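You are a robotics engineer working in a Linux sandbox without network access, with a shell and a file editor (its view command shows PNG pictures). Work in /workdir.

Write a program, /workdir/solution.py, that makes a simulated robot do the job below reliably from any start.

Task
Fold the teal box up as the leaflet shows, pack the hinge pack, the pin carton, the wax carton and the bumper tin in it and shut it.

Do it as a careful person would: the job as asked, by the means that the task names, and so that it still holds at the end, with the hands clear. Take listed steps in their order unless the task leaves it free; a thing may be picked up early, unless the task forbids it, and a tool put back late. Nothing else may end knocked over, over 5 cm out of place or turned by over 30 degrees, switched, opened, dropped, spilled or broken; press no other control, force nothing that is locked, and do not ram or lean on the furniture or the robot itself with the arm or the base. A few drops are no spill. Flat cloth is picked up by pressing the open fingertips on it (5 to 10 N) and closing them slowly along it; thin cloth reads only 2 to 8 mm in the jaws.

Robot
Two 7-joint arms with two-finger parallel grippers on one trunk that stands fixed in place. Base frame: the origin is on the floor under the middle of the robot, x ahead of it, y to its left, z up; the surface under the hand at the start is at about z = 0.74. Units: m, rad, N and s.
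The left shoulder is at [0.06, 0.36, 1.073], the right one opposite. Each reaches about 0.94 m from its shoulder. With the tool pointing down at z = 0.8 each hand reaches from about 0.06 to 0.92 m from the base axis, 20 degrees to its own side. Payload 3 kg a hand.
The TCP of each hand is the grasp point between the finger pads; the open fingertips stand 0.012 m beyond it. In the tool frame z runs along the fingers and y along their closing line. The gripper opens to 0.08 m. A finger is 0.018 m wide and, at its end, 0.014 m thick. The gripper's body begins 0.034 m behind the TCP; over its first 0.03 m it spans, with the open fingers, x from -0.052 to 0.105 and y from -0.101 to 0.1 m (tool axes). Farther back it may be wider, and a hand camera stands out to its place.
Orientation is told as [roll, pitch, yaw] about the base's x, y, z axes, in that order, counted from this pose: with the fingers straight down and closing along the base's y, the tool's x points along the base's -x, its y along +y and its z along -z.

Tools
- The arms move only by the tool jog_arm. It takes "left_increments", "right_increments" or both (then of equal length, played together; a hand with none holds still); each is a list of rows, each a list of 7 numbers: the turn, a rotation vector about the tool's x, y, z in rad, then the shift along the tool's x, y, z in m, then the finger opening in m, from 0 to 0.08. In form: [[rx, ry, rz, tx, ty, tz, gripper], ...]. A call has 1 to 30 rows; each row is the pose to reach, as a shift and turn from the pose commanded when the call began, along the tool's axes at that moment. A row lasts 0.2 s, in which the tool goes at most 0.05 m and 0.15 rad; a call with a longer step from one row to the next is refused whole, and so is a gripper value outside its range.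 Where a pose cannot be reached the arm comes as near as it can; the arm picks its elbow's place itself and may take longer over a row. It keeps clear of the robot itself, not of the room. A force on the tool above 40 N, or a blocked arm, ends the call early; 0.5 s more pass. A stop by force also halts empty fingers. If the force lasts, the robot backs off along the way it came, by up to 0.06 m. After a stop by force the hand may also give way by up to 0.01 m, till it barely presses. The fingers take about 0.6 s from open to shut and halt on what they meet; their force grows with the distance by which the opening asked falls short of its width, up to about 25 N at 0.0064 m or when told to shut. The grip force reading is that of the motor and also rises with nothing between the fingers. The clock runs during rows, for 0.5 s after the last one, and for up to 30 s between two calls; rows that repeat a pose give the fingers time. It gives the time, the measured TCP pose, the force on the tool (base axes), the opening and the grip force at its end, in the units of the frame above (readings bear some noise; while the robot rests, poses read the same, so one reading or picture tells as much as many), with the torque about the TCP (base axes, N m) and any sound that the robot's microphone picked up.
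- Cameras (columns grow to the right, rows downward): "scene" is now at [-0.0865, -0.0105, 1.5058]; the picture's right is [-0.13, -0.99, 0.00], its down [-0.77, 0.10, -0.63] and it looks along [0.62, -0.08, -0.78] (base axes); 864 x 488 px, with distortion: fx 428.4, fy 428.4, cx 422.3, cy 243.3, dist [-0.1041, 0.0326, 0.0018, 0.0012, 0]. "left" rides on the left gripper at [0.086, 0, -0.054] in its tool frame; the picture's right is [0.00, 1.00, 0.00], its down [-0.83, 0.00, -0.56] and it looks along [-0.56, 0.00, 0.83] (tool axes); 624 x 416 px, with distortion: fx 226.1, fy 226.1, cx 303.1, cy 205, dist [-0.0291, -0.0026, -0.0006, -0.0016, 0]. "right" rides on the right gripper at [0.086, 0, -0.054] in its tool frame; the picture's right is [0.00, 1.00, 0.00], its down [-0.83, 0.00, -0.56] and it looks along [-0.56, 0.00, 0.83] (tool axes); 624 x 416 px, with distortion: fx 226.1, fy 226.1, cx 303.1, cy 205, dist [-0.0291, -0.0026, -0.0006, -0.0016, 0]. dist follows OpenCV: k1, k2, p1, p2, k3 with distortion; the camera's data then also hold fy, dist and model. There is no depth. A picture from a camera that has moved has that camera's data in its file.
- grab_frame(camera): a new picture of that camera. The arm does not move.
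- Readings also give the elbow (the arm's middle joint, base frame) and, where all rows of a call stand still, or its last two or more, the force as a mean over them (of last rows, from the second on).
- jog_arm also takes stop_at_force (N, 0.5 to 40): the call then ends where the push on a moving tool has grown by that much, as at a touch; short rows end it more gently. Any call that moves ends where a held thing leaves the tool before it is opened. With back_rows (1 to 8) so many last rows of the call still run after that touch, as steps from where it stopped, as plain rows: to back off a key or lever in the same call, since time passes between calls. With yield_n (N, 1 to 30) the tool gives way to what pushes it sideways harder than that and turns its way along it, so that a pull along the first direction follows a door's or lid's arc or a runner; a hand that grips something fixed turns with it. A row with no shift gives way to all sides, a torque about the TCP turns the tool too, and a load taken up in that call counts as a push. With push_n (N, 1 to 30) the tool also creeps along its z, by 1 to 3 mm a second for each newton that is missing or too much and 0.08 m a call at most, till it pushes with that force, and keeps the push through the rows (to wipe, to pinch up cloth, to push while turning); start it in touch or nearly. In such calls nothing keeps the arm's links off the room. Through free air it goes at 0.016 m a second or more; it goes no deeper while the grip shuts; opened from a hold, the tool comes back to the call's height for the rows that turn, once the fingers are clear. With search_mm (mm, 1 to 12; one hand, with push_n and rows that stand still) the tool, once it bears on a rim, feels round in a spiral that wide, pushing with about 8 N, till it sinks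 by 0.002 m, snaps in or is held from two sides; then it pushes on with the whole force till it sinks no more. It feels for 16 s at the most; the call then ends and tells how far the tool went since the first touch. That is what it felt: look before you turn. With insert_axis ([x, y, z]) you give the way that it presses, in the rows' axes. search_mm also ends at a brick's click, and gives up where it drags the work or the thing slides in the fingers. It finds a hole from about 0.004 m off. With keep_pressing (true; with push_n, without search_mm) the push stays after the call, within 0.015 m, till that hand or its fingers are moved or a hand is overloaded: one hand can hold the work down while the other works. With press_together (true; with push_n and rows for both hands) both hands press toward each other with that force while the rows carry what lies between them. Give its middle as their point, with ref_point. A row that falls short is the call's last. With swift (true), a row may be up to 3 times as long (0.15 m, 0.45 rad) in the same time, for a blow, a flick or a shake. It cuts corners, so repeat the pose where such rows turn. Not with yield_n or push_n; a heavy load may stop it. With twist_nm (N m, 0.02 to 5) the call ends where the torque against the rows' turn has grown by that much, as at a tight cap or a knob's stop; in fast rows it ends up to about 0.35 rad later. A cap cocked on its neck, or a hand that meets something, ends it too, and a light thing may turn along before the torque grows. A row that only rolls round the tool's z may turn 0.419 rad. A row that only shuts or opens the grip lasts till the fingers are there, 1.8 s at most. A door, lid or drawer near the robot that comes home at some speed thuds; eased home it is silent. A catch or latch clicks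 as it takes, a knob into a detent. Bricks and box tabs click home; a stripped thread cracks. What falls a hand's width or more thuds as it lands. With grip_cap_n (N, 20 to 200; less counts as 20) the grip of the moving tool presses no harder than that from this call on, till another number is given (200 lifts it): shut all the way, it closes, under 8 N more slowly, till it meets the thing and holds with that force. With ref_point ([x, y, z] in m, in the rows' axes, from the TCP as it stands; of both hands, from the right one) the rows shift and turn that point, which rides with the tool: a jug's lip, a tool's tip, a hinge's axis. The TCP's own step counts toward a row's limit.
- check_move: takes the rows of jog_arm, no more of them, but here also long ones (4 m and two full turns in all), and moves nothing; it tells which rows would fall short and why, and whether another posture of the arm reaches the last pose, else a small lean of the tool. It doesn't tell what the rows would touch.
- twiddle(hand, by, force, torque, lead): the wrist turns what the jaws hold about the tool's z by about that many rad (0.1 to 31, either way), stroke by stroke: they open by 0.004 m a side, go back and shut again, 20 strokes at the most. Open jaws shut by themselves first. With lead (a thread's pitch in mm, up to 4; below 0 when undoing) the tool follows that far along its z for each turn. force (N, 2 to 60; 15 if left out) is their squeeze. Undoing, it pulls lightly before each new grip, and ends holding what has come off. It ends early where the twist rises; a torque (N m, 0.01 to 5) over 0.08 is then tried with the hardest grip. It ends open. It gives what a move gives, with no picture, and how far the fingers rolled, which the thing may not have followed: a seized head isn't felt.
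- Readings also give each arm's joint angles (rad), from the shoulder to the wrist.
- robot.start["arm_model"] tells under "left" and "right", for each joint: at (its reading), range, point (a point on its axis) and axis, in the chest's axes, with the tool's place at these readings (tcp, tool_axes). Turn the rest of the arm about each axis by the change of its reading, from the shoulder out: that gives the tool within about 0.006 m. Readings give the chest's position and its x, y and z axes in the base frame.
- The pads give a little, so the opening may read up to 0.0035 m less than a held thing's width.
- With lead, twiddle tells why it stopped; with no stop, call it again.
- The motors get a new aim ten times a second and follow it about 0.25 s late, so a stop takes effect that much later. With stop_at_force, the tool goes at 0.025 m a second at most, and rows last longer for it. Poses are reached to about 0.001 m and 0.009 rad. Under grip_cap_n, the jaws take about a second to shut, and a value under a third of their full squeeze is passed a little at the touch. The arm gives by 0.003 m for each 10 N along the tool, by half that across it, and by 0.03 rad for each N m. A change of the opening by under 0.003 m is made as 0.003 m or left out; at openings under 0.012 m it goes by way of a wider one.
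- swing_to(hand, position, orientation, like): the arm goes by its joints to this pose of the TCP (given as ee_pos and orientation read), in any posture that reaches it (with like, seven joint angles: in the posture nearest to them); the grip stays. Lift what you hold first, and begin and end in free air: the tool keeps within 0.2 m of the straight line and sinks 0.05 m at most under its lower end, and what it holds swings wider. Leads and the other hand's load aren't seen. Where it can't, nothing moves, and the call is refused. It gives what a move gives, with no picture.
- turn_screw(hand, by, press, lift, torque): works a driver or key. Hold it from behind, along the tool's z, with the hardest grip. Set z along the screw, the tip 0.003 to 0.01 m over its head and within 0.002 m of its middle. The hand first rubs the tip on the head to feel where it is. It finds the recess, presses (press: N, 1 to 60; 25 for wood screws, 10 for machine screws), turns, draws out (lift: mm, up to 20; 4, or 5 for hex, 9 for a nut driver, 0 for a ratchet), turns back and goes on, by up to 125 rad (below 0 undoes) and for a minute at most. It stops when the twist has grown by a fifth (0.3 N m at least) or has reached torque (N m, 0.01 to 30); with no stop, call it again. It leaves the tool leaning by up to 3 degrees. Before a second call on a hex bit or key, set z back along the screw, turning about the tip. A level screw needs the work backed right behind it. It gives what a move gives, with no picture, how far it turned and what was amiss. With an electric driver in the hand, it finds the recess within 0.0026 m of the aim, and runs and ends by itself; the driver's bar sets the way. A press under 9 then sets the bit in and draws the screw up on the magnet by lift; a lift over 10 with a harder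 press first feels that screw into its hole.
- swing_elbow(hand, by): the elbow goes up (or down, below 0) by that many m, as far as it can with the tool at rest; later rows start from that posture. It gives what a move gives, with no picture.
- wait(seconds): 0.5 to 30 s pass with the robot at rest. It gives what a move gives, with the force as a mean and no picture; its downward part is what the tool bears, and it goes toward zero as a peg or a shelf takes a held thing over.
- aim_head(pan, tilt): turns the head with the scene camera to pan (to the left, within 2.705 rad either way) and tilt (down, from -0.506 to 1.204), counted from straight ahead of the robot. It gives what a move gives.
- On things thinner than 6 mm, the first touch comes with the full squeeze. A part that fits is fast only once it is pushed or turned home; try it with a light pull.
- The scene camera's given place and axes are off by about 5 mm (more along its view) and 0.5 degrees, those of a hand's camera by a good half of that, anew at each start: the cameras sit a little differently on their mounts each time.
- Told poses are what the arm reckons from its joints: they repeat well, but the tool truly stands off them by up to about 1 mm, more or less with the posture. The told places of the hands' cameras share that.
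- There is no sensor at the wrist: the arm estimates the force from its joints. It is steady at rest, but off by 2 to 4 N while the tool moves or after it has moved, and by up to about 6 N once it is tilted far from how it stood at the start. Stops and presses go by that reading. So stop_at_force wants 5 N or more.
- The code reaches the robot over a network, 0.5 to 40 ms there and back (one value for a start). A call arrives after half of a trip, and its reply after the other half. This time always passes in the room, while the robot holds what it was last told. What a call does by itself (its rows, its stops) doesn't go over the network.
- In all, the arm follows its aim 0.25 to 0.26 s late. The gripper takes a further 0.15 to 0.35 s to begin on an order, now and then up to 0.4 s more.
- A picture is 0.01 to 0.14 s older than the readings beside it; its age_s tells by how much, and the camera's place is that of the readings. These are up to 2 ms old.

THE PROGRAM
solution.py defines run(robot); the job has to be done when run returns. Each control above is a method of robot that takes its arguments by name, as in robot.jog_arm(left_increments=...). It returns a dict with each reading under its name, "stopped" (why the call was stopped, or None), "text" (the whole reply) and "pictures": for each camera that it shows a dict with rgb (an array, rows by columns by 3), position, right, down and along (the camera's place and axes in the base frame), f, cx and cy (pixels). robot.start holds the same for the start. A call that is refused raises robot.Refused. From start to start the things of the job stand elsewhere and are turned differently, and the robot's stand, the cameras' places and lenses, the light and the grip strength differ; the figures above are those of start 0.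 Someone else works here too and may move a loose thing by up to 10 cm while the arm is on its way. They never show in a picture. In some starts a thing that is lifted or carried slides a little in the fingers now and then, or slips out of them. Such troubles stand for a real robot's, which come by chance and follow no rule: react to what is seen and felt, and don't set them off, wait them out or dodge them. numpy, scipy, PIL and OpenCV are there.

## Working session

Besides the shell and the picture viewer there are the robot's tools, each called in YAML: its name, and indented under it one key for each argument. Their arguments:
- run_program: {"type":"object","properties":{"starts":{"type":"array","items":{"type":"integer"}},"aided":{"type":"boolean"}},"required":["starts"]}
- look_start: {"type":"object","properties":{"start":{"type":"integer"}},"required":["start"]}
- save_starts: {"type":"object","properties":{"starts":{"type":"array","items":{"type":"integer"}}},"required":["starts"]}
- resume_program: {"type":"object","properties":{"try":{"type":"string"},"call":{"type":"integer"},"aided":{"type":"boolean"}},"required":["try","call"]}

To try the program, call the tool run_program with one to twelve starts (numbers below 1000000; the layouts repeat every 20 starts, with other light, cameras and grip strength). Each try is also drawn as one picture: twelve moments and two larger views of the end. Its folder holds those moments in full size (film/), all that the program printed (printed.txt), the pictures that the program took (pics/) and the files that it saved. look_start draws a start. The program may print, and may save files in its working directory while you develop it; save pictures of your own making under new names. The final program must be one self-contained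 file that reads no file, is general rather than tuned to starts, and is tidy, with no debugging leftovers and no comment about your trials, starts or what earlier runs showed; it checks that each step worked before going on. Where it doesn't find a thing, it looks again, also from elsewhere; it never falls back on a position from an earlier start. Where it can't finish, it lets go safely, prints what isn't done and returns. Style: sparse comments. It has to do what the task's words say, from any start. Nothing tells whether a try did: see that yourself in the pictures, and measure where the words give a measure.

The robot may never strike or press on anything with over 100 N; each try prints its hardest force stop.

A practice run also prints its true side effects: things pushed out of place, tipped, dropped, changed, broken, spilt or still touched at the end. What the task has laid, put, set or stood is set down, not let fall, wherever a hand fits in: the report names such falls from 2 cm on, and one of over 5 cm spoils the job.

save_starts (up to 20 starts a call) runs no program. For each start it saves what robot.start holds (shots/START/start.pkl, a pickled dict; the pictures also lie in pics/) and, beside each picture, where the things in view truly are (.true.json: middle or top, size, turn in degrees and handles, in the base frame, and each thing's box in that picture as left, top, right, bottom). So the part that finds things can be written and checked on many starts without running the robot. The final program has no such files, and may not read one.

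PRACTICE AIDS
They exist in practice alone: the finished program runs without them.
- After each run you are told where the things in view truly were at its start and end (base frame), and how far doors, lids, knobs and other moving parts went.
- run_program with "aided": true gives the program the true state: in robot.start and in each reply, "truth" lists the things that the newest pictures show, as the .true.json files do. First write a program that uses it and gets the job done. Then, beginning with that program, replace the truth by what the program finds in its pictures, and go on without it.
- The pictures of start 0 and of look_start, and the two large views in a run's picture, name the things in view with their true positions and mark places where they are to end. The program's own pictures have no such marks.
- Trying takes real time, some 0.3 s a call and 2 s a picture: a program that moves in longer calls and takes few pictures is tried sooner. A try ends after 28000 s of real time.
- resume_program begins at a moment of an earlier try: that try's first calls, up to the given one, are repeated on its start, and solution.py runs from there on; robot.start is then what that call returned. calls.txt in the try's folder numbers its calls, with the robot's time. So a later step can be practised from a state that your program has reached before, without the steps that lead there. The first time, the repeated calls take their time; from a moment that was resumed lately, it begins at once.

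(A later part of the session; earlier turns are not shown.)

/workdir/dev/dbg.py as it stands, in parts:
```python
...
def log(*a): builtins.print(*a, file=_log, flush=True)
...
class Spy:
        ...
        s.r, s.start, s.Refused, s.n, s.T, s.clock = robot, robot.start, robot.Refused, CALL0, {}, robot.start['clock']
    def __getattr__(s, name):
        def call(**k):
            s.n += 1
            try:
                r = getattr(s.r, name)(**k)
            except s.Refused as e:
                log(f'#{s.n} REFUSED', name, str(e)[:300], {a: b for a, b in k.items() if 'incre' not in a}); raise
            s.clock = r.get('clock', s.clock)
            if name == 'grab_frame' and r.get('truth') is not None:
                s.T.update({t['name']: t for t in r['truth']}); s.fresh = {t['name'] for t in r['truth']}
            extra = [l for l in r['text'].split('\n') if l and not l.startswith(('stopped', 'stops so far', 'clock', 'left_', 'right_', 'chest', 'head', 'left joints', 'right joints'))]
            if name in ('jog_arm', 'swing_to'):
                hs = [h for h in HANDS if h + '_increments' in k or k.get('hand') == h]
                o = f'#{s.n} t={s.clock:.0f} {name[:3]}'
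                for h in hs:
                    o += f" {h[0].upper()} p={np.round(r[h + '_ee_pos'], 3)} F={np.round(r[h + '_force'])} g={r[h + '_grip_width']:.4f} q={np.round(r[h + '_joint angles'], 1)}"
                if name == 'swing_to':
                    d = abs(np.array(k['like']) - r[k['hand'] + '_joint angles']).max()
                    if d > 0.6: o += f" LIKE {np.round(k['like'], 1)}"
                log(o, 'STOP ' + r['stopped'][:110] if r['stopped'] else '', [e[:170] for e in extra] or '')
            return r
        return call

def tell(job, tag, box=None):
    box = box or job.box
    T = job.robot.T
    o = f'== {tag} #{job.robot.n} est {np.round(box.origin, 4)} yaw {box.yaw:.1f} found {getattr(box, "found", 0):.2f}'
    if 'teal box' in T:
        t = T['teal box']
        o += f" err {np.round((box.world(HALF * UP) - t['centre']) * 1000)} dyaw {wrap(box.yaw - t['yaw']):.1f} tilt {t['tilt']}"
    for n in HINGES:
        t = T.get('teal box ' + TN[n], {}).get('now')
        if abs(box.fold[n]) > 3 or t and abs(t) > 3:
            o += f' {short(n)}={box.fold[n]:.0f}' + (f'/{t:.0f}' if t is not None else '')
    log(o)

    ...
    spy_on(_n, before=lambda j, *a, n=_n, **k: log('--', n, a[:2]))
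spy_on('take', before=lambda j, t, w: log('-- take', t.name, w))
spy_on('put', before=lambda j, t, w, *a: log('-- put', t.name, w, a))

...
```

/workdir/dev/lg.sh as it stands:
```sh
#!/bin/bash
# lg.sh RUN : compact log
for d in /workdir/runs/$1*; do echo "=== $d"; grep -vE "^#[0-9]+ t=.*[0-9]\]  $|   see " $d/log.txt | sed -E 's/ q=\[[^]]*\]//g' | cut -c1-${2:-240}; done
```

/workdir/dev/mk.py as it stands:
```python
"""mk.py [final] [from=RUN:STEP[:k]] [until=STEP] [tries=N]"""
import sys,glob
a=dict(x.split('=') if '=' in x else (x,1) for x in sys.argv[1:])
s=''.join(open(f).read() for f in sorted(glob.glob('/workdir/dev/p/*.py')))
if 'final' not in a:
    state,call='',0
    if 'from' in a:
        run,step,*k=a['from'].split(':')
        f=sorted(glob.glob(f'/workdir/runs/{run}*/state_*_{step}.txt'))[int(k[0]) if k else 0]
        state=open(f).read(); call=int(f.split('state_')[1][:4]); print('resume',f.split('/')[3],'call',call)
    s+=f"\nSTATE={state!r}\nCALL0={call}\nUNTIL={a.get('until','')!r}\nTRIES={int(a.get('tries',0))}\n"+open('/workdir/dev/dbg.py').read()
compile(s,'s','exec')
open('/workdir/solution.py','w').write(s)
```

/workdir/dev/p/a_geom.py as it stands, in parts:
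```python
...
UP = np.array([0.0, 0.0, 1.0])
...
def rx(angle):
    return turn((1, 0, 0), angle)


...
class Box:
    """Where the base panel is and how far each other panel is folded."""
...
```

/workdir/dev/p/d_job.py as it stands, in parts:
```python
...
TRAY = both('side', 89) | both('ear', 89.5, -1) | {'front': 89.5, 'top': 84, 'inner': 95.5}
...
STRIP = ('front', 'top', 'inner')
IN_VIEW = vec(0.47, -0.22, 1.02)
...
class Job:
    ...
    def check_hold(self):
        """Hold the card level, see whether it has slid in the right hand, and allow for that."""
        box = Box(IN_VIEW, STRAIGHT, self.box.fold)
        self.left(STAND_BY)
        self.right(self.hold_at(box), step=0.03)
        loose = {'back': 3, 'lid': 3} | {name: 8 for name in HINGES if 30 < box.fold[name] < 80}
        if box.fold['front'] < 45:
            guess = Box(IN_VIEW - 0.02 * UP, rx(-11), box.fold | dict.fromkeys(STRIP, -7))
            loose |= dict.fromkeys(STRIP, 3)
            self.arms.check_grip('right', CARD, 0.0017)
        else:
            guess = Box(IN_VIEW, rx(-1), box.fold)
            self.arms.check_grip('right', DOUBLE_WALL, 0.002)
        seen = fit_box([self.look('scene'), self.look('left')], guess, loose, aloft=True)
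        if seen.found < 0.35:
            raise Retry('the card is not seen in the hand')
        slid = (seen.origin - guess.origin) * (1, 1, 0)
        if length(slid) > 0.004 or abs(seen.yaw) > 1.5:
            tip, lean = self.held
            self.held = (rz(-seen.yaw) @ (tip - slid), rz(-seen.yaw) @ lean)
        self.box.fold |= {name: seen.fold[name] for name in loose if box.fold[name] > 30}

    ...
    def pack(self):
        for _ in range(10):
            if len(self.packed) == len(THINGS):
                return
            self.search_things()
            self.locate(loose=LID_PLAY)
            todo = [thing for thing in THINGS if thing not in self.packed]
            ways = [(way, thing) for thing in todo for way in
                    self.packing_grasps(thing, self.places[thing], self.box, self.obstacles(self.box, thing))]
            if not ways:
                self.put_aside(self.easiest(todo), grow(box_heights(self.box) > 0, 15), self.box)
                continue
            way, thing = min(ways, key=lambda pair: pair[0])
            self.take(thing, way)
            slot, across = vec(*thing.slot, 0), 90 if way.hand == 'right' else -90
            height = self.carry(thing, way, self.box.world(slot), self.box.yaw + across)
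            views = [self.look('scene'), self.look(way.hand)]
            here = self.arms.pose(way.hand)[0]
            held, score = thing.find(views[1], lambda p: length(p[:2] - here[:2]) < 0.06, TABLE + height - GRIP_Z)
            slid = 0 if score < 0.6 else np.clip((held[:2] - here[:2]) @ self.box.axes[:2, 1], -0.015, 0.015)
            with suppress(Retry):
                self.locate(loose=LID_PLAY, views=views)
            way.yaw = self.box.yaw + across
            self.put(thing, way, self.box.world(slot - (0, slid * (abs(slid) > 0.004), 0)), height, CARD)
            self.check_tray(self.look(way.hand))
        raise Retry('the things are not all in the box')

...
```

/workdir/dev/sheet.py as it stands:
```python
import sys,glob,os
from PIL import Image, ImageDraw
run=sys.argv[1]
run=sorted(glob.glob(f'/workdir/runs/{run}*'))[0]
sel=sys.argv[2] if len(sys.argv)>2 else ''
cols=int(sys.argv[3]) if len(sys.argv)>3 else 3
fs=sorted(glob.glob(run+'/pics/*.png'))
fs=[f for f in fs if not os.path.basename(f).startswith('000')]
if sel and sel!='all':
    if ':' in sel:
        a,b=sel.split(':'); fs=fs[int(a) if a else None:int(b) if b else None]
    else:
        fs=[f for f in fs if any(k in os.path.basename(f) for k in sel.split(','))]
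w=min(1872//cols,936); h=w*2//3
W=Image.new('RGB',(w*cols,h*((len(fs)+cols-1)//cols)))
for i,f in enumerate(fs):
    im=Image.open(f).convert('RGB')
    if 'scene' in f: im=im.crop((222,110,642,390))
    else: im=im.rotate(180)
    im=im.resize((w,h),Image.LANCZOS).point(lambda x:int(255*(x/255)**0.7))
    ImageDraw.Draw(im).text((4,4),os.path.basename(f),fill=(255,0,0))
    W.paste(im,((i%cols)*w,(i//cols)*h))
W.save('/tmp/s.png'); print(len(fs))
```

```bash
cd /workdir; dev/lg.sh 056 | tail -n +8; tail -22 runs/056*/log.txt | cut -c1-200; python dev/sheet.py 056 -6: 3
```

```text
#9 t=10 swi L p=[0.455 0.091 1.07 ] F=[-0.  0. -0.] g=0.0800  
== locate #17 est [ 0.4623 -0.1882  0.74  ] yaw 1.4 found 1.00 err [ 0. -0. -0.] dyaw -0.6 tilt 0
== locate #27 est [ 0.4601 -0.2053  0.74  ] yaw 1.1 found 0.99 err [ 0. -0. -0.] dyaw 0.1 tilt 0
== calibrate #43 est [ 0.4605 -0.2058  0.74  ] yaw 1.1 found 0.96 err [ 1. -1. -0.] dyaw 0.1 tilt 0
{'scene': array([ 0.5,  1.8,  4.3,  1.3, -4.4, -9.2]), 'left': array([-1.8,  0.1,  4.6, -2.1, -1.8, -1. ]), 'right': array([ 0.9, -0.8, -2.9, -1.1,  1.2, -0.1])}
== locate #48 est [ 0.4605 -0.2058  0.74  ] yaw 1.0 found 1.00 err [ 1. -1. -0.] dyaw 0.0 tilt 0
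-- fold_aloft (('side', -1), 0.04)
== hold #57 est [ 0.47   -0.2265  0.9832] yaw -0.0 found 0.96 err [-0. -1. -1.] dyaw -0.0 tilt 19 front=-9/-8 top=-9/-10 inner=-9/-11
   held [ 0.     -0.1435  0.0015] pitch -18.802214096177146
#59 t=82 jog L p=[ 0.362 -0.151  1.124] F=[-1. -1.  0.] g=0.0800  
#60 t=84 jog L p=[ 0.401 -0.15   1.067] F=[-2. -0.  0.] g=0.0800  
#61 t=86 jog L p=[ 0.402 -0.15   1.067] F=[1. 1. 2.] g=0.0030  
-- fold_aloft (('side', 1), 0.04)
== hold #69 est [ 0.4694 -0.2217  0.9783] yaw 0.1 found 0.94 err [ 0. -1. -0.] dyaw 0.1 tilt 22 front=-11/-9 top=-10/-12 inner=-9/-12 back=-3/-2 s-=68/70
   held [ 0.     -0.1435  0.0015] pitch -21.48540335223809
#70 t=108 jog R p=[ 0.486 -0.336  0.967] F=[ 2. -2. -2.] g=0.0029  
== hold #81 est [ 0.471  -0.2216  0.9775] yaw -0.5 found 0.95 err [-0. -0. -0.] dyaw -0.5 tilt 22 front=-11/-9 top=-10/-12 inner=-9/-12 back=-3/-2 s-=68/70 s+=71/70
   held [ 0.     -0.1435  0.0015] pitch -21.750819175484647
== locate #90 est [ 0.4566 -0.2032  0.74  ] yaw -0.3 found 0.90 err [ 1. -1. -1.] dyaw -0.3 tilt 0 s-=69/70 s+=71/70
######## fold_ears at call 90 t=152 cpu 3
-- press (0.19,)
-- crease_side (-1, 143)
#95 t=161 jog R p=[ 0.316 -0.172  0.776] F=[-0. -2.  1.] g=0.0000  
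#96 t=162 jog R p=[ 0.363 -0.173  0.782] F=[-5. -2.  1.] g=0.0000  
#97 t=163 jog R p=[ 0.372 -0.173  0.776] F=[-7. -3.  6.] g=0.0000  
-- crease_side (1, 143)
-- fold_ear (-1, -1)
-- fold_ear (1, -1)
-- press (0.318,)
#121 t=247 jog L p=[0.458 0.115 0.765] F=[ 0. -0. -0.] g=0.0800  
#122 t=248 jog L p=[0.458 0.115 0.755] F=[-5.  4. 14.] g=0.0798  
-- fold_ear (-1, 1)
#130 t=280 jog R p=[ 0.406 -0.143  0.851] F=[-0. -0. -1.] g=0.0202  
-- fold_ear (1, 1)
#139 t=316 jog L p=[0.458 0.115 0.762] F=[ 1.  0. -2.] g=0.0800  
#140 t=317 jog L p=[0.457 0.115 0.83 ] F=[ 1.  0. -2.] g=0.0800  
#141 t=319 jog L p=[0.458 0.115 1.12 ] F=[ 1.  1. -1.] g=0.0800  
== locate #147 est [ 0.459  -0.2041  0.74  ] yaw 0.0 found 0.84 err [ 0. -0. -0.] dyaw 0.0 tilt 0 s-=81/81 e--=81/80 e-+=89/88 s+=81/81 e+-=81/80 e++=89/88
######## roll_front at call 147 t=326 cpu 3
#162 t=359 jog R p=[ 0.489 -0.285  0.795] F=[ 0. -6.  5.] g=0.0399  
#163 t=362 jog R p=[ 0.489 -0.284  0.79 ] F=[ 1. -4.  3.] g=0.0400  
#164 t=365 jog R p=[ 0.489 -0.283  0.786] F=[ 0. -3.  2.] g=0.0400  
#165 t=365 jog R p=[ 0.489 -0.283  0.784] F=[-0. -2.  3.] g=0.0403  
#167 t=370 jog L p=[0.508 0.096 1.001] F=[-1.  0. -0.] g=0.0398  
#176 t=385 jog R p=[ 0.489 -0.287  0.758] F=[-4. -2. 13.] g=0.0122  ['heard: click, click']
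#181 t=393 jog L p=[0.508 0.096 1.121] F=[-1. -0. -1.] g=0.0398  
== locate #188 est [ 0.4592 -0.2032  0.74  ] yaw -0.3 found 0.77 err [ 0. -0. -1.] dyaw -0.3 tilt 0 front=87/89 top=84/84 inner=96/95 s-=89/89 e--=90/90 e-+=89/88 s+=89/89 e+-=89/90 e++=89/88
######## fold_lid at call 188 t=403 cpu 3
-- fold_aloft (('wing', -1), 0.23)
== hold #199 est [ 0.4702 -0.2206  1.0192] yaw -0.3 found 0.77 err [-1. -1. -0.] dyaw -0.3 tilt 0 front=90/90 top=84/86 inner=96/95 s-=89/89 e--=89/90 e-+=89/88 s+=89/89 e+-=89/90 e++=89/88
   held [ 0.03  -0.083  0.006] pitch -0.3076258305991873
-- fold_aloft (('wing', 1), 0.23)
== hold #211 est [ 0.4706 -0.2208  1.0177] yaw -0.2 found 0.77 err [-0. -1. -1.] dyaw -0.2 tilt 1 front=90/90 top=84/86 inner=95/95 s-=89/89 e--=89/90 e-+=89/88 w-=64/0 s+=89/89 e+-=90/90 e++=89/88
   held [ 0.03  -0.083  0.006] pitch -1.1168819759809643
-- fold_aloft ('flap', 0)
== hold #223 est [ 0.4698 -0.2212  1.0178] yaw -0.2 found 0.78 err [-1. -1. -1.] dyaw -0.2 tilt 1 front=90/90 top=84/86 inner=95/95 s-=89/89 e--=89/90 e-+=89/88 w-=64/0 s+=89/89 e+-=90/90 e++=89/88 w+=65/0
   held [ 0.03  -0.083  0.006] pitch -1.319284043382736
== hold #235 est [ 0.4696 -0.2205  1.0182] yaw -0.3 found 0.76 err [-0. -0. -0.] dyaw -0.3 tilt 1 front=90/90 top=84/86 inner=95/95 flap=52/51 s-=89/89 e--=89/90 e-+=89/88 w-=64/66 s+=89/89 e+-=90/90 e++=89/88 w+=66/0
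   held [ 0.03  -0.083  0.006] pitch -0.6812547334099268
== locate #240 est [ 0.4565 -0.2083  0.74  ] yaw -0.1 found 0.65 err [ 0.  1. -0.] dyaw -0.1 tilt 0 front=90/90 top=84/86 inner=95/94 flap=52/51 s-=89/89 e--=89/90 e-+=89/88 w-=65/66 s+=89/89 e+-=90/90 e++=89/88 w+=66/66
-- crease_wing (-1, 0.02)
#241 t=508 jog L p=[0.377 0.012 0.778] F=[ 1.  1. -1.] g=0.0800  
#242 t=510 jog L p=[0.378 0.012 0.768] F=[-3.  4.  8.] g=0.0793  
#245 t=525 jog L p=[0.391 0.011 0.772] F=[3. 1. 6.] g=0.0636  
#246 t=527 jog L p=[0.389 0.012 0.86 ] F=[ 2.  2. -3.] g=0.0640  
-- crease_wing (1, 0.02)
== locate #255 est [ 0.4566 -0.2084  0.74  ] yaw -0.1 found 0.71 err [ 1. -0. -0.] dyaw -0.1 tilt 0 front=90/90 top=84/86 inner=95/94 flap=52/51 s-=89/89 e--=89/90 e-+=89/88 w-=90/91 s+=89/89 e+-=90/90 e++=89/88 w+=90/66
== locate #267 est [ 0.4588 -0.2064  0.74  ] yaw -0.3 found 0.72 err [1. 1. 1.] dyaw -0.3 tilt 0 front=90/89 top=84/86 inner=95/94 back=37/36 flap=53/51 s-=89/89 e--=89/90 e-+=89/88 w-=91/91 s+=89/89 e+-=89/90 e++=89/87 w+=90/66
######## pack at call 267 t=580 cpu 5
== locate #271 est [ 0.4596 -0.2061  0.74  ] yaw -0.1 found 0.76 err [2. 1. 1.] dyaw -0.1 tilt 0 front=90/89 top=84/86 inner=95/94 back=38/36 lid=-3/-1 flap=53/50 s-=89/89 e--=89/90 e-+=89/88 w-=91/91 s+=89/89 e+-=89/90 e++=89/87 w+=90/66
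-- take hinge pack Grasp(cost=np.float64(0.005000000000000014), hand='right', yaw=np.float64(84.99999999999999), lean=0, opening=np.float64(0.068))
== locate #283 est [ 0.458  -0.2058  0.74  ] yaw -0.2 found 0.72 err [-0.  1.  1.] dyaw -0.2 tilt 0 front=90/89 top=84/86 inner=95/94 back=40/36 lid=-5/-1 flap=52/50 s-=89/89 e--=89/90 e-+=89/88 w-=91/91 s+=89/89 e+-=89/90 e++=89/87 w+=90/8
-- put hinge pack Grasp(cost=np.float64(0.005000000000000014), hand='right', yaw=np.float64(89.77206099914522), lean=0, opening=np.float64(0.068)) (array([ 0.4922, -0.1637,  0.74  ]), 0.075, 0.003)
== locate #293 est [ 0.4595 -0.2059  0.74  ] yaw -0.0 found 0.75 err [1. 1. 1.] dyaw -0.0 tilt 0 front=90/89 top=84/86 inner=95/94 back=39/36 lid=-4/-1 flap=53/50 s-=89/89 e--=89/90 e-+=89/88 w-=91/91 s+=89/89 e+-=89/90 e++=89/87 w+=90/89
-- take bumper tin Grasp(cost=np.float64(0.045), hand='right', yaw=np.float64(135.0), lean=0, opening=np.float64(0.066))
== locate #305 est [ 0.4584 -0.2064  0.74  ] yaw -0.3 found 0.67 err [0. 1. 1.] dyaw -0.3 tilt 0 front=90/89 top=84/86 inner=95/94 back=38/36 lid=-4/-1 flap=52/50 s-=89/89 e--=89/90 e-+=89/88 w-=91/91 s+=89/89 e+-=89/90 e++=89/87 w+=90/89
-- put bumper tin Grasp(cost=np.float64(0.045), hand='right', yaw=np.float64(89.74847104730864), lean=0, opening=np.float64(0.066)) (array([ 0.4242, -0.2493,  0.74  ]), 0.075, 0.003)
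#307 t=634 jog R p=[ 0.424 -0.249  0.764] F=[ 1. -1.  1.] g=0.0424 STOP stopped in row 7 (right hand): the force on the tool changed by as much as was asked; the commanded pose now l 
== locate #315 est [ 0.4597 -0.2059  0.74  ] yaw 0.1 found 0.75 err [2. 1. 1.] dyaw 0.1 tilt 0 front=90/89 top=84/86 inner=95/94 back=38/36 lid=-3/-1 flap=53/50 s-=89/89 e--=89/90 e-+=89/88 w-=91/91 s+=89/89 e+-=89/90 e++=89/87 w+=90/89
-- take wax carton Grasp(cost=np.float64(0.217), hand='left', yaw=np.float64(-106.99999999999999), lean=0, opening=np.float64(0.05))
!! Trouble in the step "pack the things": the left jaws read 0.0000 m instead of 0.0270 m
-- let_go ()
!! Not done: pack the things; shut the lid
end t 665.9 cpu 5.951563271
#313 t=642 swi R p=[ 0.419 -0.52   1.08 ] F=[1. 0. 1.] g=0.0800 q=[-0.5 -0.5  0.1  2.5  0.   1.1 -0.5]  
   see pin carton scene [ 0.6705  0.1587 37.    ] 0.99 true [0.67, 0.16, 0.75] -141.0 0
   see wax carton scene [ 0.761   0.1432 73.    ] 0.90 true [0.761, 0.145, 0.749] -106.0 0
== locate #315 est [ 0.4597 -0.2059  0.74  ] yaw 0.1 found 0.75 err [2. 1. 1.] dyaw 0.1 tilt 0 front=90/89 top=84/86 inner=95/94 back=38/36 lid=-3/-1 flap=53/50 s-=89/89 e--=89/90 e-+=89/88 w-=91/91 s
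-- take wax carton Grasp(cost=np.float64(0.217), hand='left', yaw=np.float64(-106.99999999999999), lean=0, opening=np.float64(0.05))
#316 t=645 swi L p=[0.71  0.158 1.07 ] F=[-0.  1. -0.] g=0.0800 q=[ 0.2  0.4  0.1  1.5 -0.1  1.2 -1.5]  
#317 t=646 jog L p=[0.761 0.144 0.953] F=[-0.  1. -1.] g=0.0501 q=[ 0.2  0.7  0.1  1.3 -0.1  1.1 -1.5]  
   see wax carton left [ 0.7603  0.1438 73.    ] 1.00 true [0.761, 0.145, 0.749] -106.0 0
#319 t=648 jog L p=[0.761 0.144 0.822] F=[-0. -0. -1.] g=0.0501 q=[ 0.2  0.9  0.1  1.4 -0.1  0.9 -1.5]  
   see wax carton left [ 0.7601  0.1441 75.    ] 1.02 true [0.761, 0.145, 0.749] -106.0 0
#321 t=649 jog L p=[0.761 0.144 0.822] F=[-1.  1. -0.] g=0.0501 q=[ 0.2  0.9  0.1  1.4 -0.1  0.9 -1.5]  
#322 t=652 jog L p=[0.76  0.144 0.76 ] F=[-1. -0.  0.] g=0.0501 q=[ 0.2  1.   0.1  1.3 -0.1  0.8 -1.5]  
#323 t=656 jog L p=[0.76  0.144 0.76 ] F=[-1. -0.  0.] g=0.0000 q=[ 0.2  1.   0.1  1.3 -0.1  0.8 -1.5]  
!! Trouble in the step "pack the things": the left jaws read 0.0000 m instead of 0.0270 m
-- let_go ()
#324 t=657 jog L p=[0.76  0.144 0.76 ] F=[-1. -0.  0.] g=0.0140 q=[ 0.2  1.   0.1  1.3 -0.1  0.8 -1.5]  
#325 t=659 jog L p=[0.76  0.144 0.829] F=[-1.  0. -2.] g=0.0140 q=[ 0.2  0.9  0.1  1.4 -0.1  0.9 -1.5]  
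#326 t=661 jog L p=[0.71 0.16 1.12] F=[ 0.  0. -2.] g=0.0140 q=[ 0.2  0.4  0.2  1.4 -0.1  1.3 -1.5]  
#327 t=664 swi L p=[0.42  0.301 1.12 ] F=[ 0. -0. -1.] g=0.0140 q=[ 0.2 -0.6  0.   2.5  0.   1.2  0.2]  
#328 t=666 jog L p=[0.42 0.3  1.12] F=[ 0. -0. -1.] g=0.0796 q=[ 0.2 -0.6  0.   2.5  0.   1.2  0.2]  
!! Not done: pack the things; shut the lid
end t 665.9 cpu 5.951563271
6
```

View /tmp/s.png

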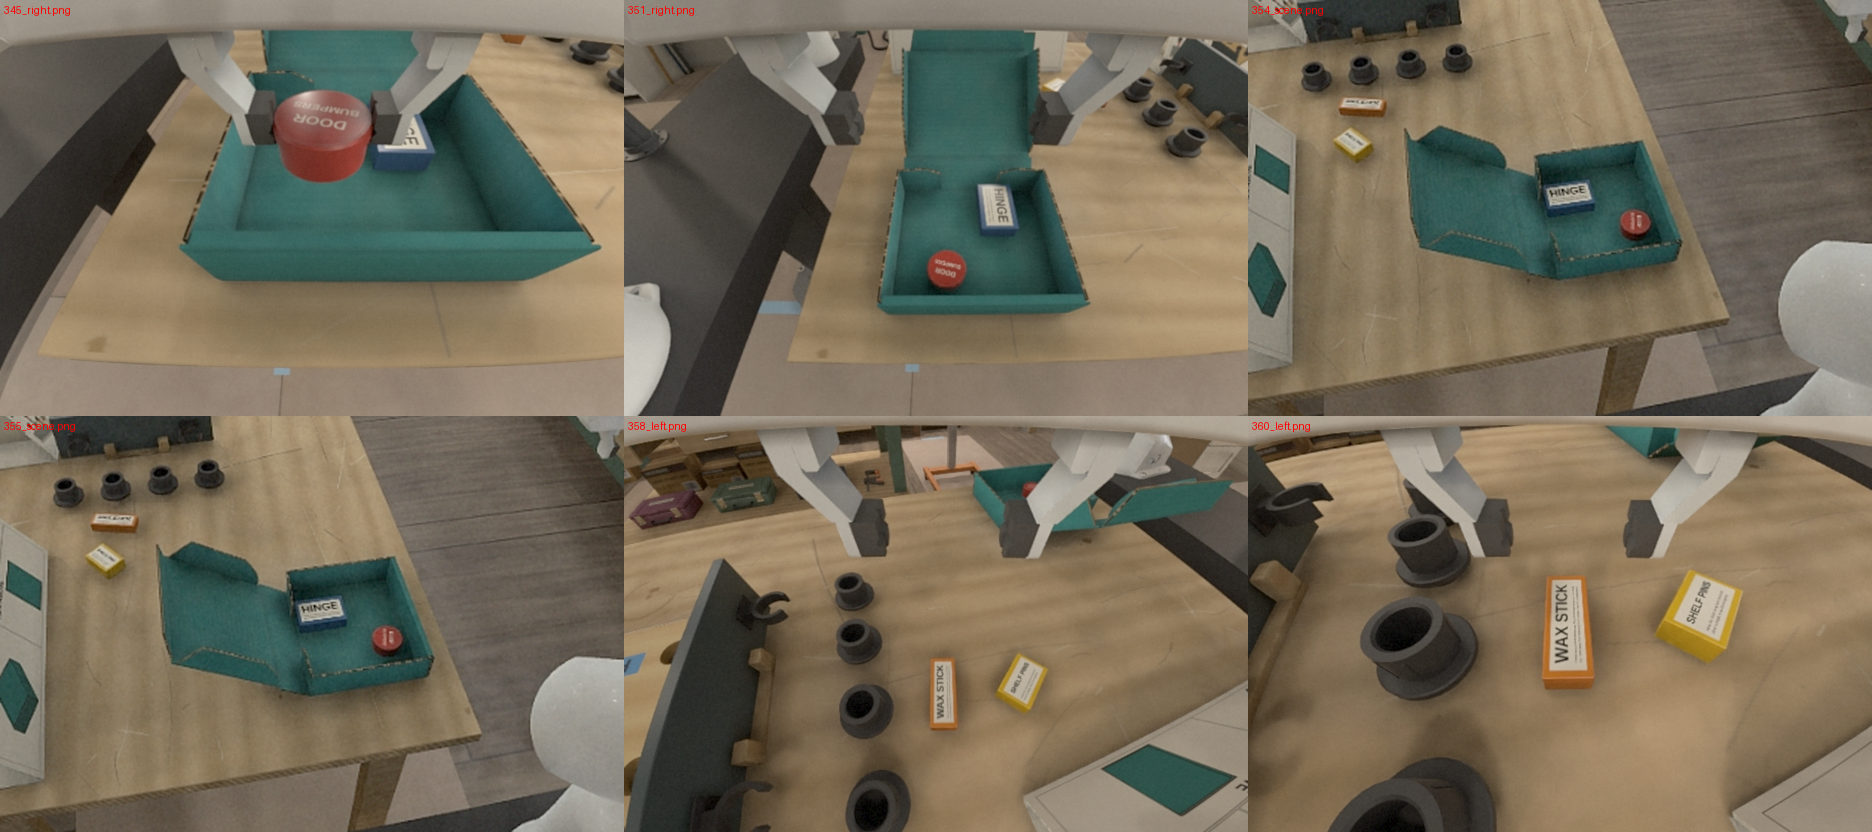

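```bash
cd /workdir; python - <<'EOF'
p='dev/p/d_job.py'; s=open(p).read()
s=s.replace("guess = Box(IN_VIEW - 0.02 * UP, rx(-11), box.fold | dict.fromkeys(STRIP, -7))","guess = Box(IN_VIEW - (0, 0.007, 0.039), rx(-20), box.fold | dict.fromkeys(STRIP, -10))")
s=s.replace("-0.015, 0.015)","-0.04, 0.04)")
open(p,'w').write(s)
EOF
sed -i 's/"^#\[0-9\]+ t=.\*\[0-9\]\\\]  \$/"^#[0-9]+ t=.*\\]  $/' dev/lg.sh; cat dev/lg.sh
python - <<'EOF'
p='/workdir/dev/dbg.py'; s=open(p).read()
s=s.replace("if abs(box.fold[n]) > 3 or t and abs(t) > 3:","if (abs(box.fold[n]) > 3 or t and abs(t) > 3) and not (n in TRAY and box.fold['front'] > 80 and tag != 'x' and abs(box.fold[n] - (t or 0)) < 4):")
s=s.replace("""log('-- take', t.name, w)""","""log('-- take', t.name, w.hand, f'c={w.cost:.1f} yaw={w.yaw:.0f} lean={w.lean} op={w.opening:.3f}', j.places[t])""")
s=s.replace("""log('-- put', t.name, w, a)""","""log('-- put', t.name, w.hand, f'yaw={w.yaw:.0f}', *a)""")
s=s.replace("if name == 'grab_frame' and r.get('truth') is not None:\n                s.T.update(","if name == 'grab_frame' and r.get('truth') is not None:\n                if s.clock > s.when + 1: s.T = {n: t for n, t in s.T.items() if 'now' not in t}\n                s.when = s.clock\n                s.T.update(")
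s=s.replace("    def __getattr__(s, name):","    when = 0\n    def __getattr__(s, name):")
s=s.replace("abs(box.fold[n] - (t or 0)) < 4)","(t is None or abs(box.fold[n] - t) < 4))")
open(p,'w').write(s)
EOF
python dev/mk.py from=056:pack
```

```text
#!/bin/bash
# lg.sh RUN : compact log
for d in /workdir/runs/$1*; do echo "=== $d"; grep -vE "^#[0-9]+ t=.*\]  $|   see " $d/log.txt | sed -E 's/ q=\[[^]]*\]//g' | cut -c1-${2:-240}; done
resume 056_start19 call 267
```

resume_program:
  try: "056_start19"
  call: 267
  aided: true

```text
start 19: the program ran to its end; ended at 850 s after 178 calls; force stops 2, the hardest at 202 N; side effects: none; picture: runs/057_start19/film.png
truly, at the start (base frame, m): teal box middle [0.463, -0.129, 0.741], turned 2.0 degrees; hinge pack middle [0.762, -0.076, 0.75], turned -93.0 degrees; teal box inside top [0.463, -0.127, 0.743], turned 2.0 degrees; pin carton middle [0.67, 0.16, 0.75], turned -141.0 degrees; wax carton middle [0.761, 0.145, 0.749], turned -106.0 degrees; bumper tin middle [0.653, -0.069, 0.75], turned -151.0 degrees; leaflet middle [0.504, 0.347, 0.873], turned 2.0 degrees; teal box right lid wing middle [0.565, 0.096, 0.741], turned to 0.0 degrees (shut 90.0, open 0.0); teal box right front ear middle [0.588, -0.236, 0.741], turned to -0.0 degrees (shut 90.0, open 0.0); teal box lid flap middle [0.451, 0.19, 0.741], turned to 0.0 degrees (shut 90.0, open 0.0); teal box lid middle [0.455, 0.089, 0.741], turned to 0.0 degrees (shut 90.0, open 0.0); teal box inner wall middle [0.47, -0.295, 0.741], turned to -0.0 degrees (shut 90.0, open 0.0); teal box wall top middle [0.469, -0.268, 0.741], turned to -0.0 degrees (shut 90.0, open 0.0); teal box right back ear middle [0.58, -0.013, 0.741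], turned to 0.0 degrees (shut 90.0, open 0.0); teal box front wall middle [0.467, -0.24, 0.741], turned to -0.0 degrees (shut 90.0, open 0.0); teal box right side middle [0.584, -0.124, 0.741], turned to 0.0 degrees (shut 90.0, open 0.0)
truly, at the end (base frame, m): teal box middle [0.46, -0.216, 0.741], turned 0.0 degrees; hinge pack middle [0.493, -0.172, 0.753], turned -90.0 degrees; teal box inside top [0.46, -0.214, 0.743], turned 0.0 degrees; pin carton middle [0.496, -0.258, 0.753], turned -90.0 degrees; wax carton middle [0.422, -0.177, 0.752], turned 90.0 degrees; bumper tin middle [0.427, -0.258, 0.753], turned 164.0 degrees; leaflet middle [0.504, 0.347, 0.873], turned 2.0 degrees; teal box lid flap middle [0.46, -0.289, 0.811], turned to 88.6 degrees (shut 90.0, open 0.0); teal box wall top middle [0.46, -0.299, 0.791], turned to 85.6 degrees (shut 90.0, open 0.0); teal box front wall middle [0.46, -0.302, 0.766], turned to 89.4 degrees (shut 90.0, open 0.0); teal box left front ear middle [0.393, -0.3, 0.767], turned to 89.6 degrees (shut 90.0, open 0.0); teal box inner wall middle [0.46, -0.295, 0.767], turned to 93.6 degrees (shut 90.0, open 0.0); teal box lid middle [0.46, -0.205, 0.81], turned to 79.8 degrees (shut 90.0, open 0.0); teal box left lid wing middle [0.368, -0.213, 0.793], turned to 91.0 degrees (shut 90.0, open 0.0); teal box left side middle [0.363, -0.216, 0.766], turned to 89.0 degrees (shut 90.0, open 0.0); teal box right lid wing middle [0.552, -0.212, 0.793], turned to 89.2 degrees (shut 90.0, open 0.0)
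truly, parts that move: teal box right lid wing turns from 90 (shut) to 0 (open) degrees: 0 at the start, -0.6 to 150.4 on the way, 89.2 at the end; teal box right front ear turns from 90 (shut) to 0 (open) degrees: -0 at the start, -1.7 to 135.1 on the way, 89.6 at the end; teal box lid flap turns from 90 (shut) to 0 (open) degrees: 0 at the start, 0 to 109.7 on the way, 88.6 at the end; teal box lid turns from 90 (shut) to 0 (open) degrees: 0 at the start, -1.6 to 79.8 on the way, 79.8 at the end; teal box inner wall turns from 90 (shut) to 0 (open) degrees: -0 at the start, -12.1 to 108.2 on the way, 93.6 at the end; teal box wall top turns from 90 (shut) to 0 (open) degrees: -0 at the start, -11.7 to 98.4 on the way, 85.6 at the end; teal box right back ear turns from 90 (shut) to 0 (open) degrees: 0 at the start, -1.7 to 149 on the way, 89.3 at the end; teal box front wall turns from 90 (shut) to 0 (open) degrees: -0 at the start, -9.3 to 91.3 on the way, 89.4 at the end
Trouble in the step "pack the things": the left jaws read 0.0000 m instead of 0.0270 m
Trouble in the step "shut the lid": a hand fell short of its pose
Trouble in the step "shut the lid": stopped in row 5 (left hand): the force on the tool passed its limit at 140 N (the readings are from after the stop); the commanded pose is now the measured one
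Trouble in the step "shut the lid": stopped in row 5 (left hand): the force on the tool passed its limit at 202 N (the readings are from after the stop); the commanded pose is now the measured one
Trouble in the step "shut the lid": the box is not seen as it should be
Not done: shut the lid
```

```bash
cd /workdir; dev/lg.sh 057 330 | tail -n +14; grep -A22 "######## shut" runs/057*/log.txt | head -24 | cut -c1-200
```

```text
-- let_go ()
######## pack at call 328 t=668 cpu 2
== locate #330 est [ 0.4596 -0.2059  0.74  ] yaw -0.0 found 0.74 err [2. 1. 1.] dyaw -0.0 tilt 0 back=38 lid=-3/-1 flap=52/50 e-+=89 w-=91/91 e++=89 w+=90/89
-- take pin carton left c=0.3 yaw=-143 lean=0 op=0.060 [ 0.6703  0.1587 37.    ]
== locate #343 est [ 0.4584 -0.2067  0.74  ] yaw -0.3 found 0.72 err [0. 0. 1.] dyaw -0.3 tilt 0 back=38/36 lid=-3/-1 flap=52 e-+=89/88 w-=91 e++=89/87 w+=90/89
-- put pin carton left yaw=-90 [ 0.4942 -0.2502  0.74  ] 0.15 0.003
== locate #353 est [ 0.4597 -0.2059  0.74  ] yaw 0.0 found 0.74 err [2. 1. 1.] dyaw 0.0 tilt 0 back=38 lid=-3/-1 flap=53/50 e-+=89 w-=91/91 e++=89 w+=90/89
-- take wax carton left c=1.9 yaw=72 lean=0 op=0.050 [ 0.7592  0.2275 72.    ]
== locate #366 est [ 0.4591 -0.2073  0.74  ] yaw -0.1 found 0.65 err [ 1. -0.  1.] dyaw -0.1 tilt 0 back=37/36 flap=51 e-+=89/88 w-=91/91 e++=89/87 w+=90/89
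-- put wax carton left yaw=-90 [ 0.4212 -0.1719  0.74  ] 0.22 0.003
######## shut at call 372 t=734 cpu 3
== locate #378 est [ 0.459  -0.2064  0.74  ] yaw -0.2 found 0.69 err [1. 1. 1.] dyaw -0.2 tilt 0 back=40/36 lid=-9/-1 flap=60 e-+=89/88 w-=91 e++=89/87 w+=90
!! Trouble in the step "shut the lid": a hand fell short of its pose
-- let_go ()
######## shut at call 408 t=796 cpu 4
== locate #412 est [ 0.4612 -0.215   0.74  ] yaw 0.4 found 0.33 err [1. 1. 1.] dyaw 0.4 tilt 0 back=37 lid=-9/80 flap=60/89 e-+=89 w-=91/91 e++=89 w+=90/89
#417 t=809 jog L p=[0.46  0.099 0.79 ] F=[ 0.  0. -0.] g=0.0797 STOP stopped in row 5 (left hand): the force on the tool passed its limit at 140 N (the readings are from after the 
!! Trouble in the step "shut the lid": stopped in row 5 (left hand): the force on the tool passed its limit at 140 N (the readings are from after the stop); the commanded pose is now the measured one
-- let_go ()
######## shut at call 422 t=816 cpu 4
== locate #426 est [ 0.4611 -0.2147  0.74  ] yaw 0.4 found 0.33 err [1. 1. 1.] dyaw 0.4 tilt 0 back=37 lid=-10/80 flap=60/89 e-+=89 w-=91/91 e++=89 w+=90/89
#431 t=830 jog L p=[0.459 0.099 0.789] F=[-0. -0.  3.] g=0.0796 STOP stopped in row 5 (left hand): the force on the tool passed its limit at 202 N (the readings are from after the 
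!! Trouble in the step "shut the lid": stopped in row 5 (left hand): the force on the tool passed its limit at 202 N (the readings are from after the stop); the commanded pose is now the measured one
-- let_go ()
######## shut at call 436 t=839 cpu 4
!! Trouble in the step "shut the lid": the box is not seen as it should be
-- let_go ()
!! Not done: shut the lid
end t 849.5 cpu 4.647260706
######## shut at call 372 t=734 cpu 3
#373 t=736 jog L p=[ 0.421 -0.172  1.12 ] F=[-0. -1. -1.] g=0.0797 q=[ 0.5  0.3  0.5  1.6 -0.1  1.3 -0.5]  
#374 t=738 swi L p=[0.42 0.3  1.12] F=[ 0.  0. -0.] g=0.0797 q=[ 0.1 -0.6  0.   2.5  0.   1.2  0.2]  
#375 t=740 swi R p=[ 0.459 -0.227  1.07 ] F=[-1. -2.  0.] g=0.0800 q=[ 0.4 -0.4 -0.1  2.5 -0.   1.  -1.2]  
#376 t=742 jog R p=[ 0.459 -0.227  0.952] F=[-1. -1.  1.] g=0.0800 q=[ 0.4 -0.2 -0.1  2.6 -0.   0.7 -1.2]  
== locate #378 est [ 0.459  -0.2064  0.74  ] yaw -0.2 found 0.69 err [1. 1. 1.] dyaw -0.2 tilt 0 back=40/36 lid=-9/-1 flap=60 e-+=89/88 w-=91 e++=89/87 w+=90
#379 t=743 jog R p=[ 0.459 -0.227  1.08 ] F=[ 1. -1. -1.] g=0.0800 q=[ 0.4 -0.4 -0.1  2.5 -0.   1.1 -1.2]  
#380 t=745 swi R p=[ 0.42 -0.52  1.08] F=[ 1.  1. -0.] g=0.0800 q=[-0.5 -0.5  0.1  2.5  0.1  1.1 -0.5]  
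#381 t=747 swi L p=[0.46  0.103 1.07 ] F=[-1.  1. -0.] g=0.0797 q=[ 0.5 -0.2  0.1  2.3  0.   1.   0.6]  
#382 t=749 jog L p=[0.46  0.103 0.936] F=[ 0. -0. -0.] g=0.0797 q=[ 0.6  0.  -0.2  2.6  1.4  0.8 -0.8]  
#383 t=750 jog L p=[0.46  0.09  0.816] F=[ 1. -0. -1.] g=0.0797 q=[ 0.6  0.4 -0.1  2.4  1.7  0.8 -1.1]  
#384 t=757 jog L p=[ 0.459 -0.127  0.899] F=[0. 2. 0.] g=0.0797 q=[ 0.8  0.4  0.   2.1  1.7  0.6 -0.7]  
#385 t=758 jog L p=[ 0.459 -0.15   0.887] F=[0. 1. 1.] g=0.0796 q=[ 0.8  0.5  0.   2.   1.7  0.5 -0.7]  
#386 t=761 jog L p=[ 0.46  -0.136  0.817] F=[1. 0. 2.] g=0.0798 q=[ 1.1  0.6 -0.2  2.   0.9  0.4  0.1]  
#387 t=763 jog L p=[ 0.459 -0.139  0.805] F=[-0.  1.  2.] g=0.0797 q=[ 0.8  0.6  0.1  2.   1.5  0.4 -0.5]  
#388 t=764 swi R p=[ 0.458 -0.421  1.07 ] F=[-1. -1. -1.] g=0.0800 q=[-0.3 -0.4  0.2  2.5  0.1  1.1 -0.2]  
#389 t=766 jog R p=[ 0.458 -0.422  0.909] F=[ 1. -1. -0.] g=0.0450 q=[-0.3 -0.  -0.1  2.6  0.7  1.  -0.9]  
#390 t=768 jog R p=[ 0.458 -0.324  0.835] F=[ 0. -4.  1.] g=0.0298 q=[-0.1  0.2  0.1  2.6  1.   0.7 -1. ]  
#391 t=771 jog R p=[ 0.458 -0.308  0.823] F=[ 0. -6.  1.] g=0.0296 q=[-0.1  0.2  0.1  2.6  1.1  0.7 -1. ]  
#392 t=772 jog L p=[ 0.46  -0.14   0.805] F=[-0.  2.  4.] g=0.0797 q=[ 0.9  0.6  0.   2.   1.4  0.3 -0.4] R p=[ 0.459 -0.31   0.813] F=[ 2. -3. -0.] g=0.0296 q=[-0.1  0.2  0.1  2.6  1.1  0.7 -1. ]  
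#393 t=773 jog L p=[ 0.46  -0.142  0.804] F=[-1.  3.  4.] g=0.0797 q=[ 0.9  0.6 -0.   2.   1.2  0.3 -0.2] R p=[ 0.459 -0.312  0.805] F=[ 0. -3. -1.] g=0.0296 q=[-0.1  0.3  0.1  2.6  1.1  0.7 -1.1]  
#394 t=774 jog L p=[ 0.46  -0.144  0.804] F=[-1.  5.  7.] g=0.0797 q=[ 1.   0.6 -0.1  2.   1.2  0.3 -0.1] R p=[ 0.458 -0.313  0.801] F=[ 1. -4. -2.] g=0.0294 q=[-0.1  0.3  0.1  2.6  1.1  0.7 -1.1]  
#395 t=774 jog L p=[ 0.46  -0.146  0.804] F=[-3.  4.  9.] g=0.0798 q=[ 1.   0.6 -0.1  2.   1.1  0.4 -0. ] R p=[ 0.458 -0.314  0.799] F=[ 2. -4. -2.] g=0.0295 q=[-0.1  0.3  0.1  2.6  1.1  0.7 -1.1]  
--
```

```bash
cd /workdir; grep -E "^#(39[5-9]|40[0-4]) " runs/057*/log.txt | cut -c1-400; ls runs/057*/film; python dev/sheet.py 057 -8:-2 3
```

```text
#395 t=774 jog L p=[ 0.46  -0.146  0.804] F=[-3.  4.  9.] g=0.0798 q=[ 1.   0.6 -0.1  2.   1.1  0.4 -0. ] R p=[ 0.458 -0.314  0.799] F=[ 2. -4. -2.] g=0.0295 q=[-0.1  0.3  0.1  2.6  1.1  0.7 -1.1]  
#396 t=777 jog R p=[ 0.458 -0.322  0.802] F=[ 1. -1. -0.] g=0.0300 q=[-0.1  0.3  0.1  2.6  1.1  0.7 -1.1]  
#397 t=778 jog R p=[ 0.458 -0.411  0.86 ] F=[ 1. -1. -1.] g=0.0300 q=[-0.2  0.1 -0.1  2.6  0.8  0.9 -1. ]  
#398 t=780 jog L p=[ 0.462 -0.15   0.808] F=[-5.  9. 25.] g=0.0796 q=[ 1.2  0.7 -0.3  1.9  0.8  0.4  0.2]  
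#399 t=781 jog L p=[ 0.462 -0.15   0.808] F=[-4.  9. 25.] g=0.0796 q=[ 1.2  0.7 -0.3  1.9  0.8  0.4  0.2]  
#400 t=782 jog L p=[ 0.459 -0.132  0.86 ] F=[ 0.  0. -2.] g=0.0797 q=[ 1.2  0.5 -0.4  2.   0.7  0.5  0.3]  
#401 t=785 jog R p=[ 0.458 -0.412  0.86 ] F=[ 2. -1. -1.] g=0.0439 q=[-0.2  0.1 -0.1  2.6  0.8  0.9 -1. ]  
#402 t=786 jog R p=[ 0.458 -0.452  0.917] F=[ 0.  0. -2.] g=0.0439 q=[-0.3  0.  -0.1  2.5  0.7  1.  -0.9]  
#403 t=788 jog L p=[ 0.46  -0.132  1.12 ] F=[-0.  0. -1.] g=0.0797 q=[ 1.3  0.1 -0.5  1.8  0.3  1.   0.7]  
#404 t=791 swi L p=[0.42  0.301 1.12 ] F=[-0.  0. -1.] g=0.0797 q=[ 0.2 -0.6  0.   2.5  0.   1.2  0.2]  
00_0s.png
01_47s.png
02_82s.png
03_142s.png
04_243s.png
05_387s.png
06_534s.png
07_614s.png
08_668s.png
09_703s.png
10_781s.png
11_850s.png
6
```

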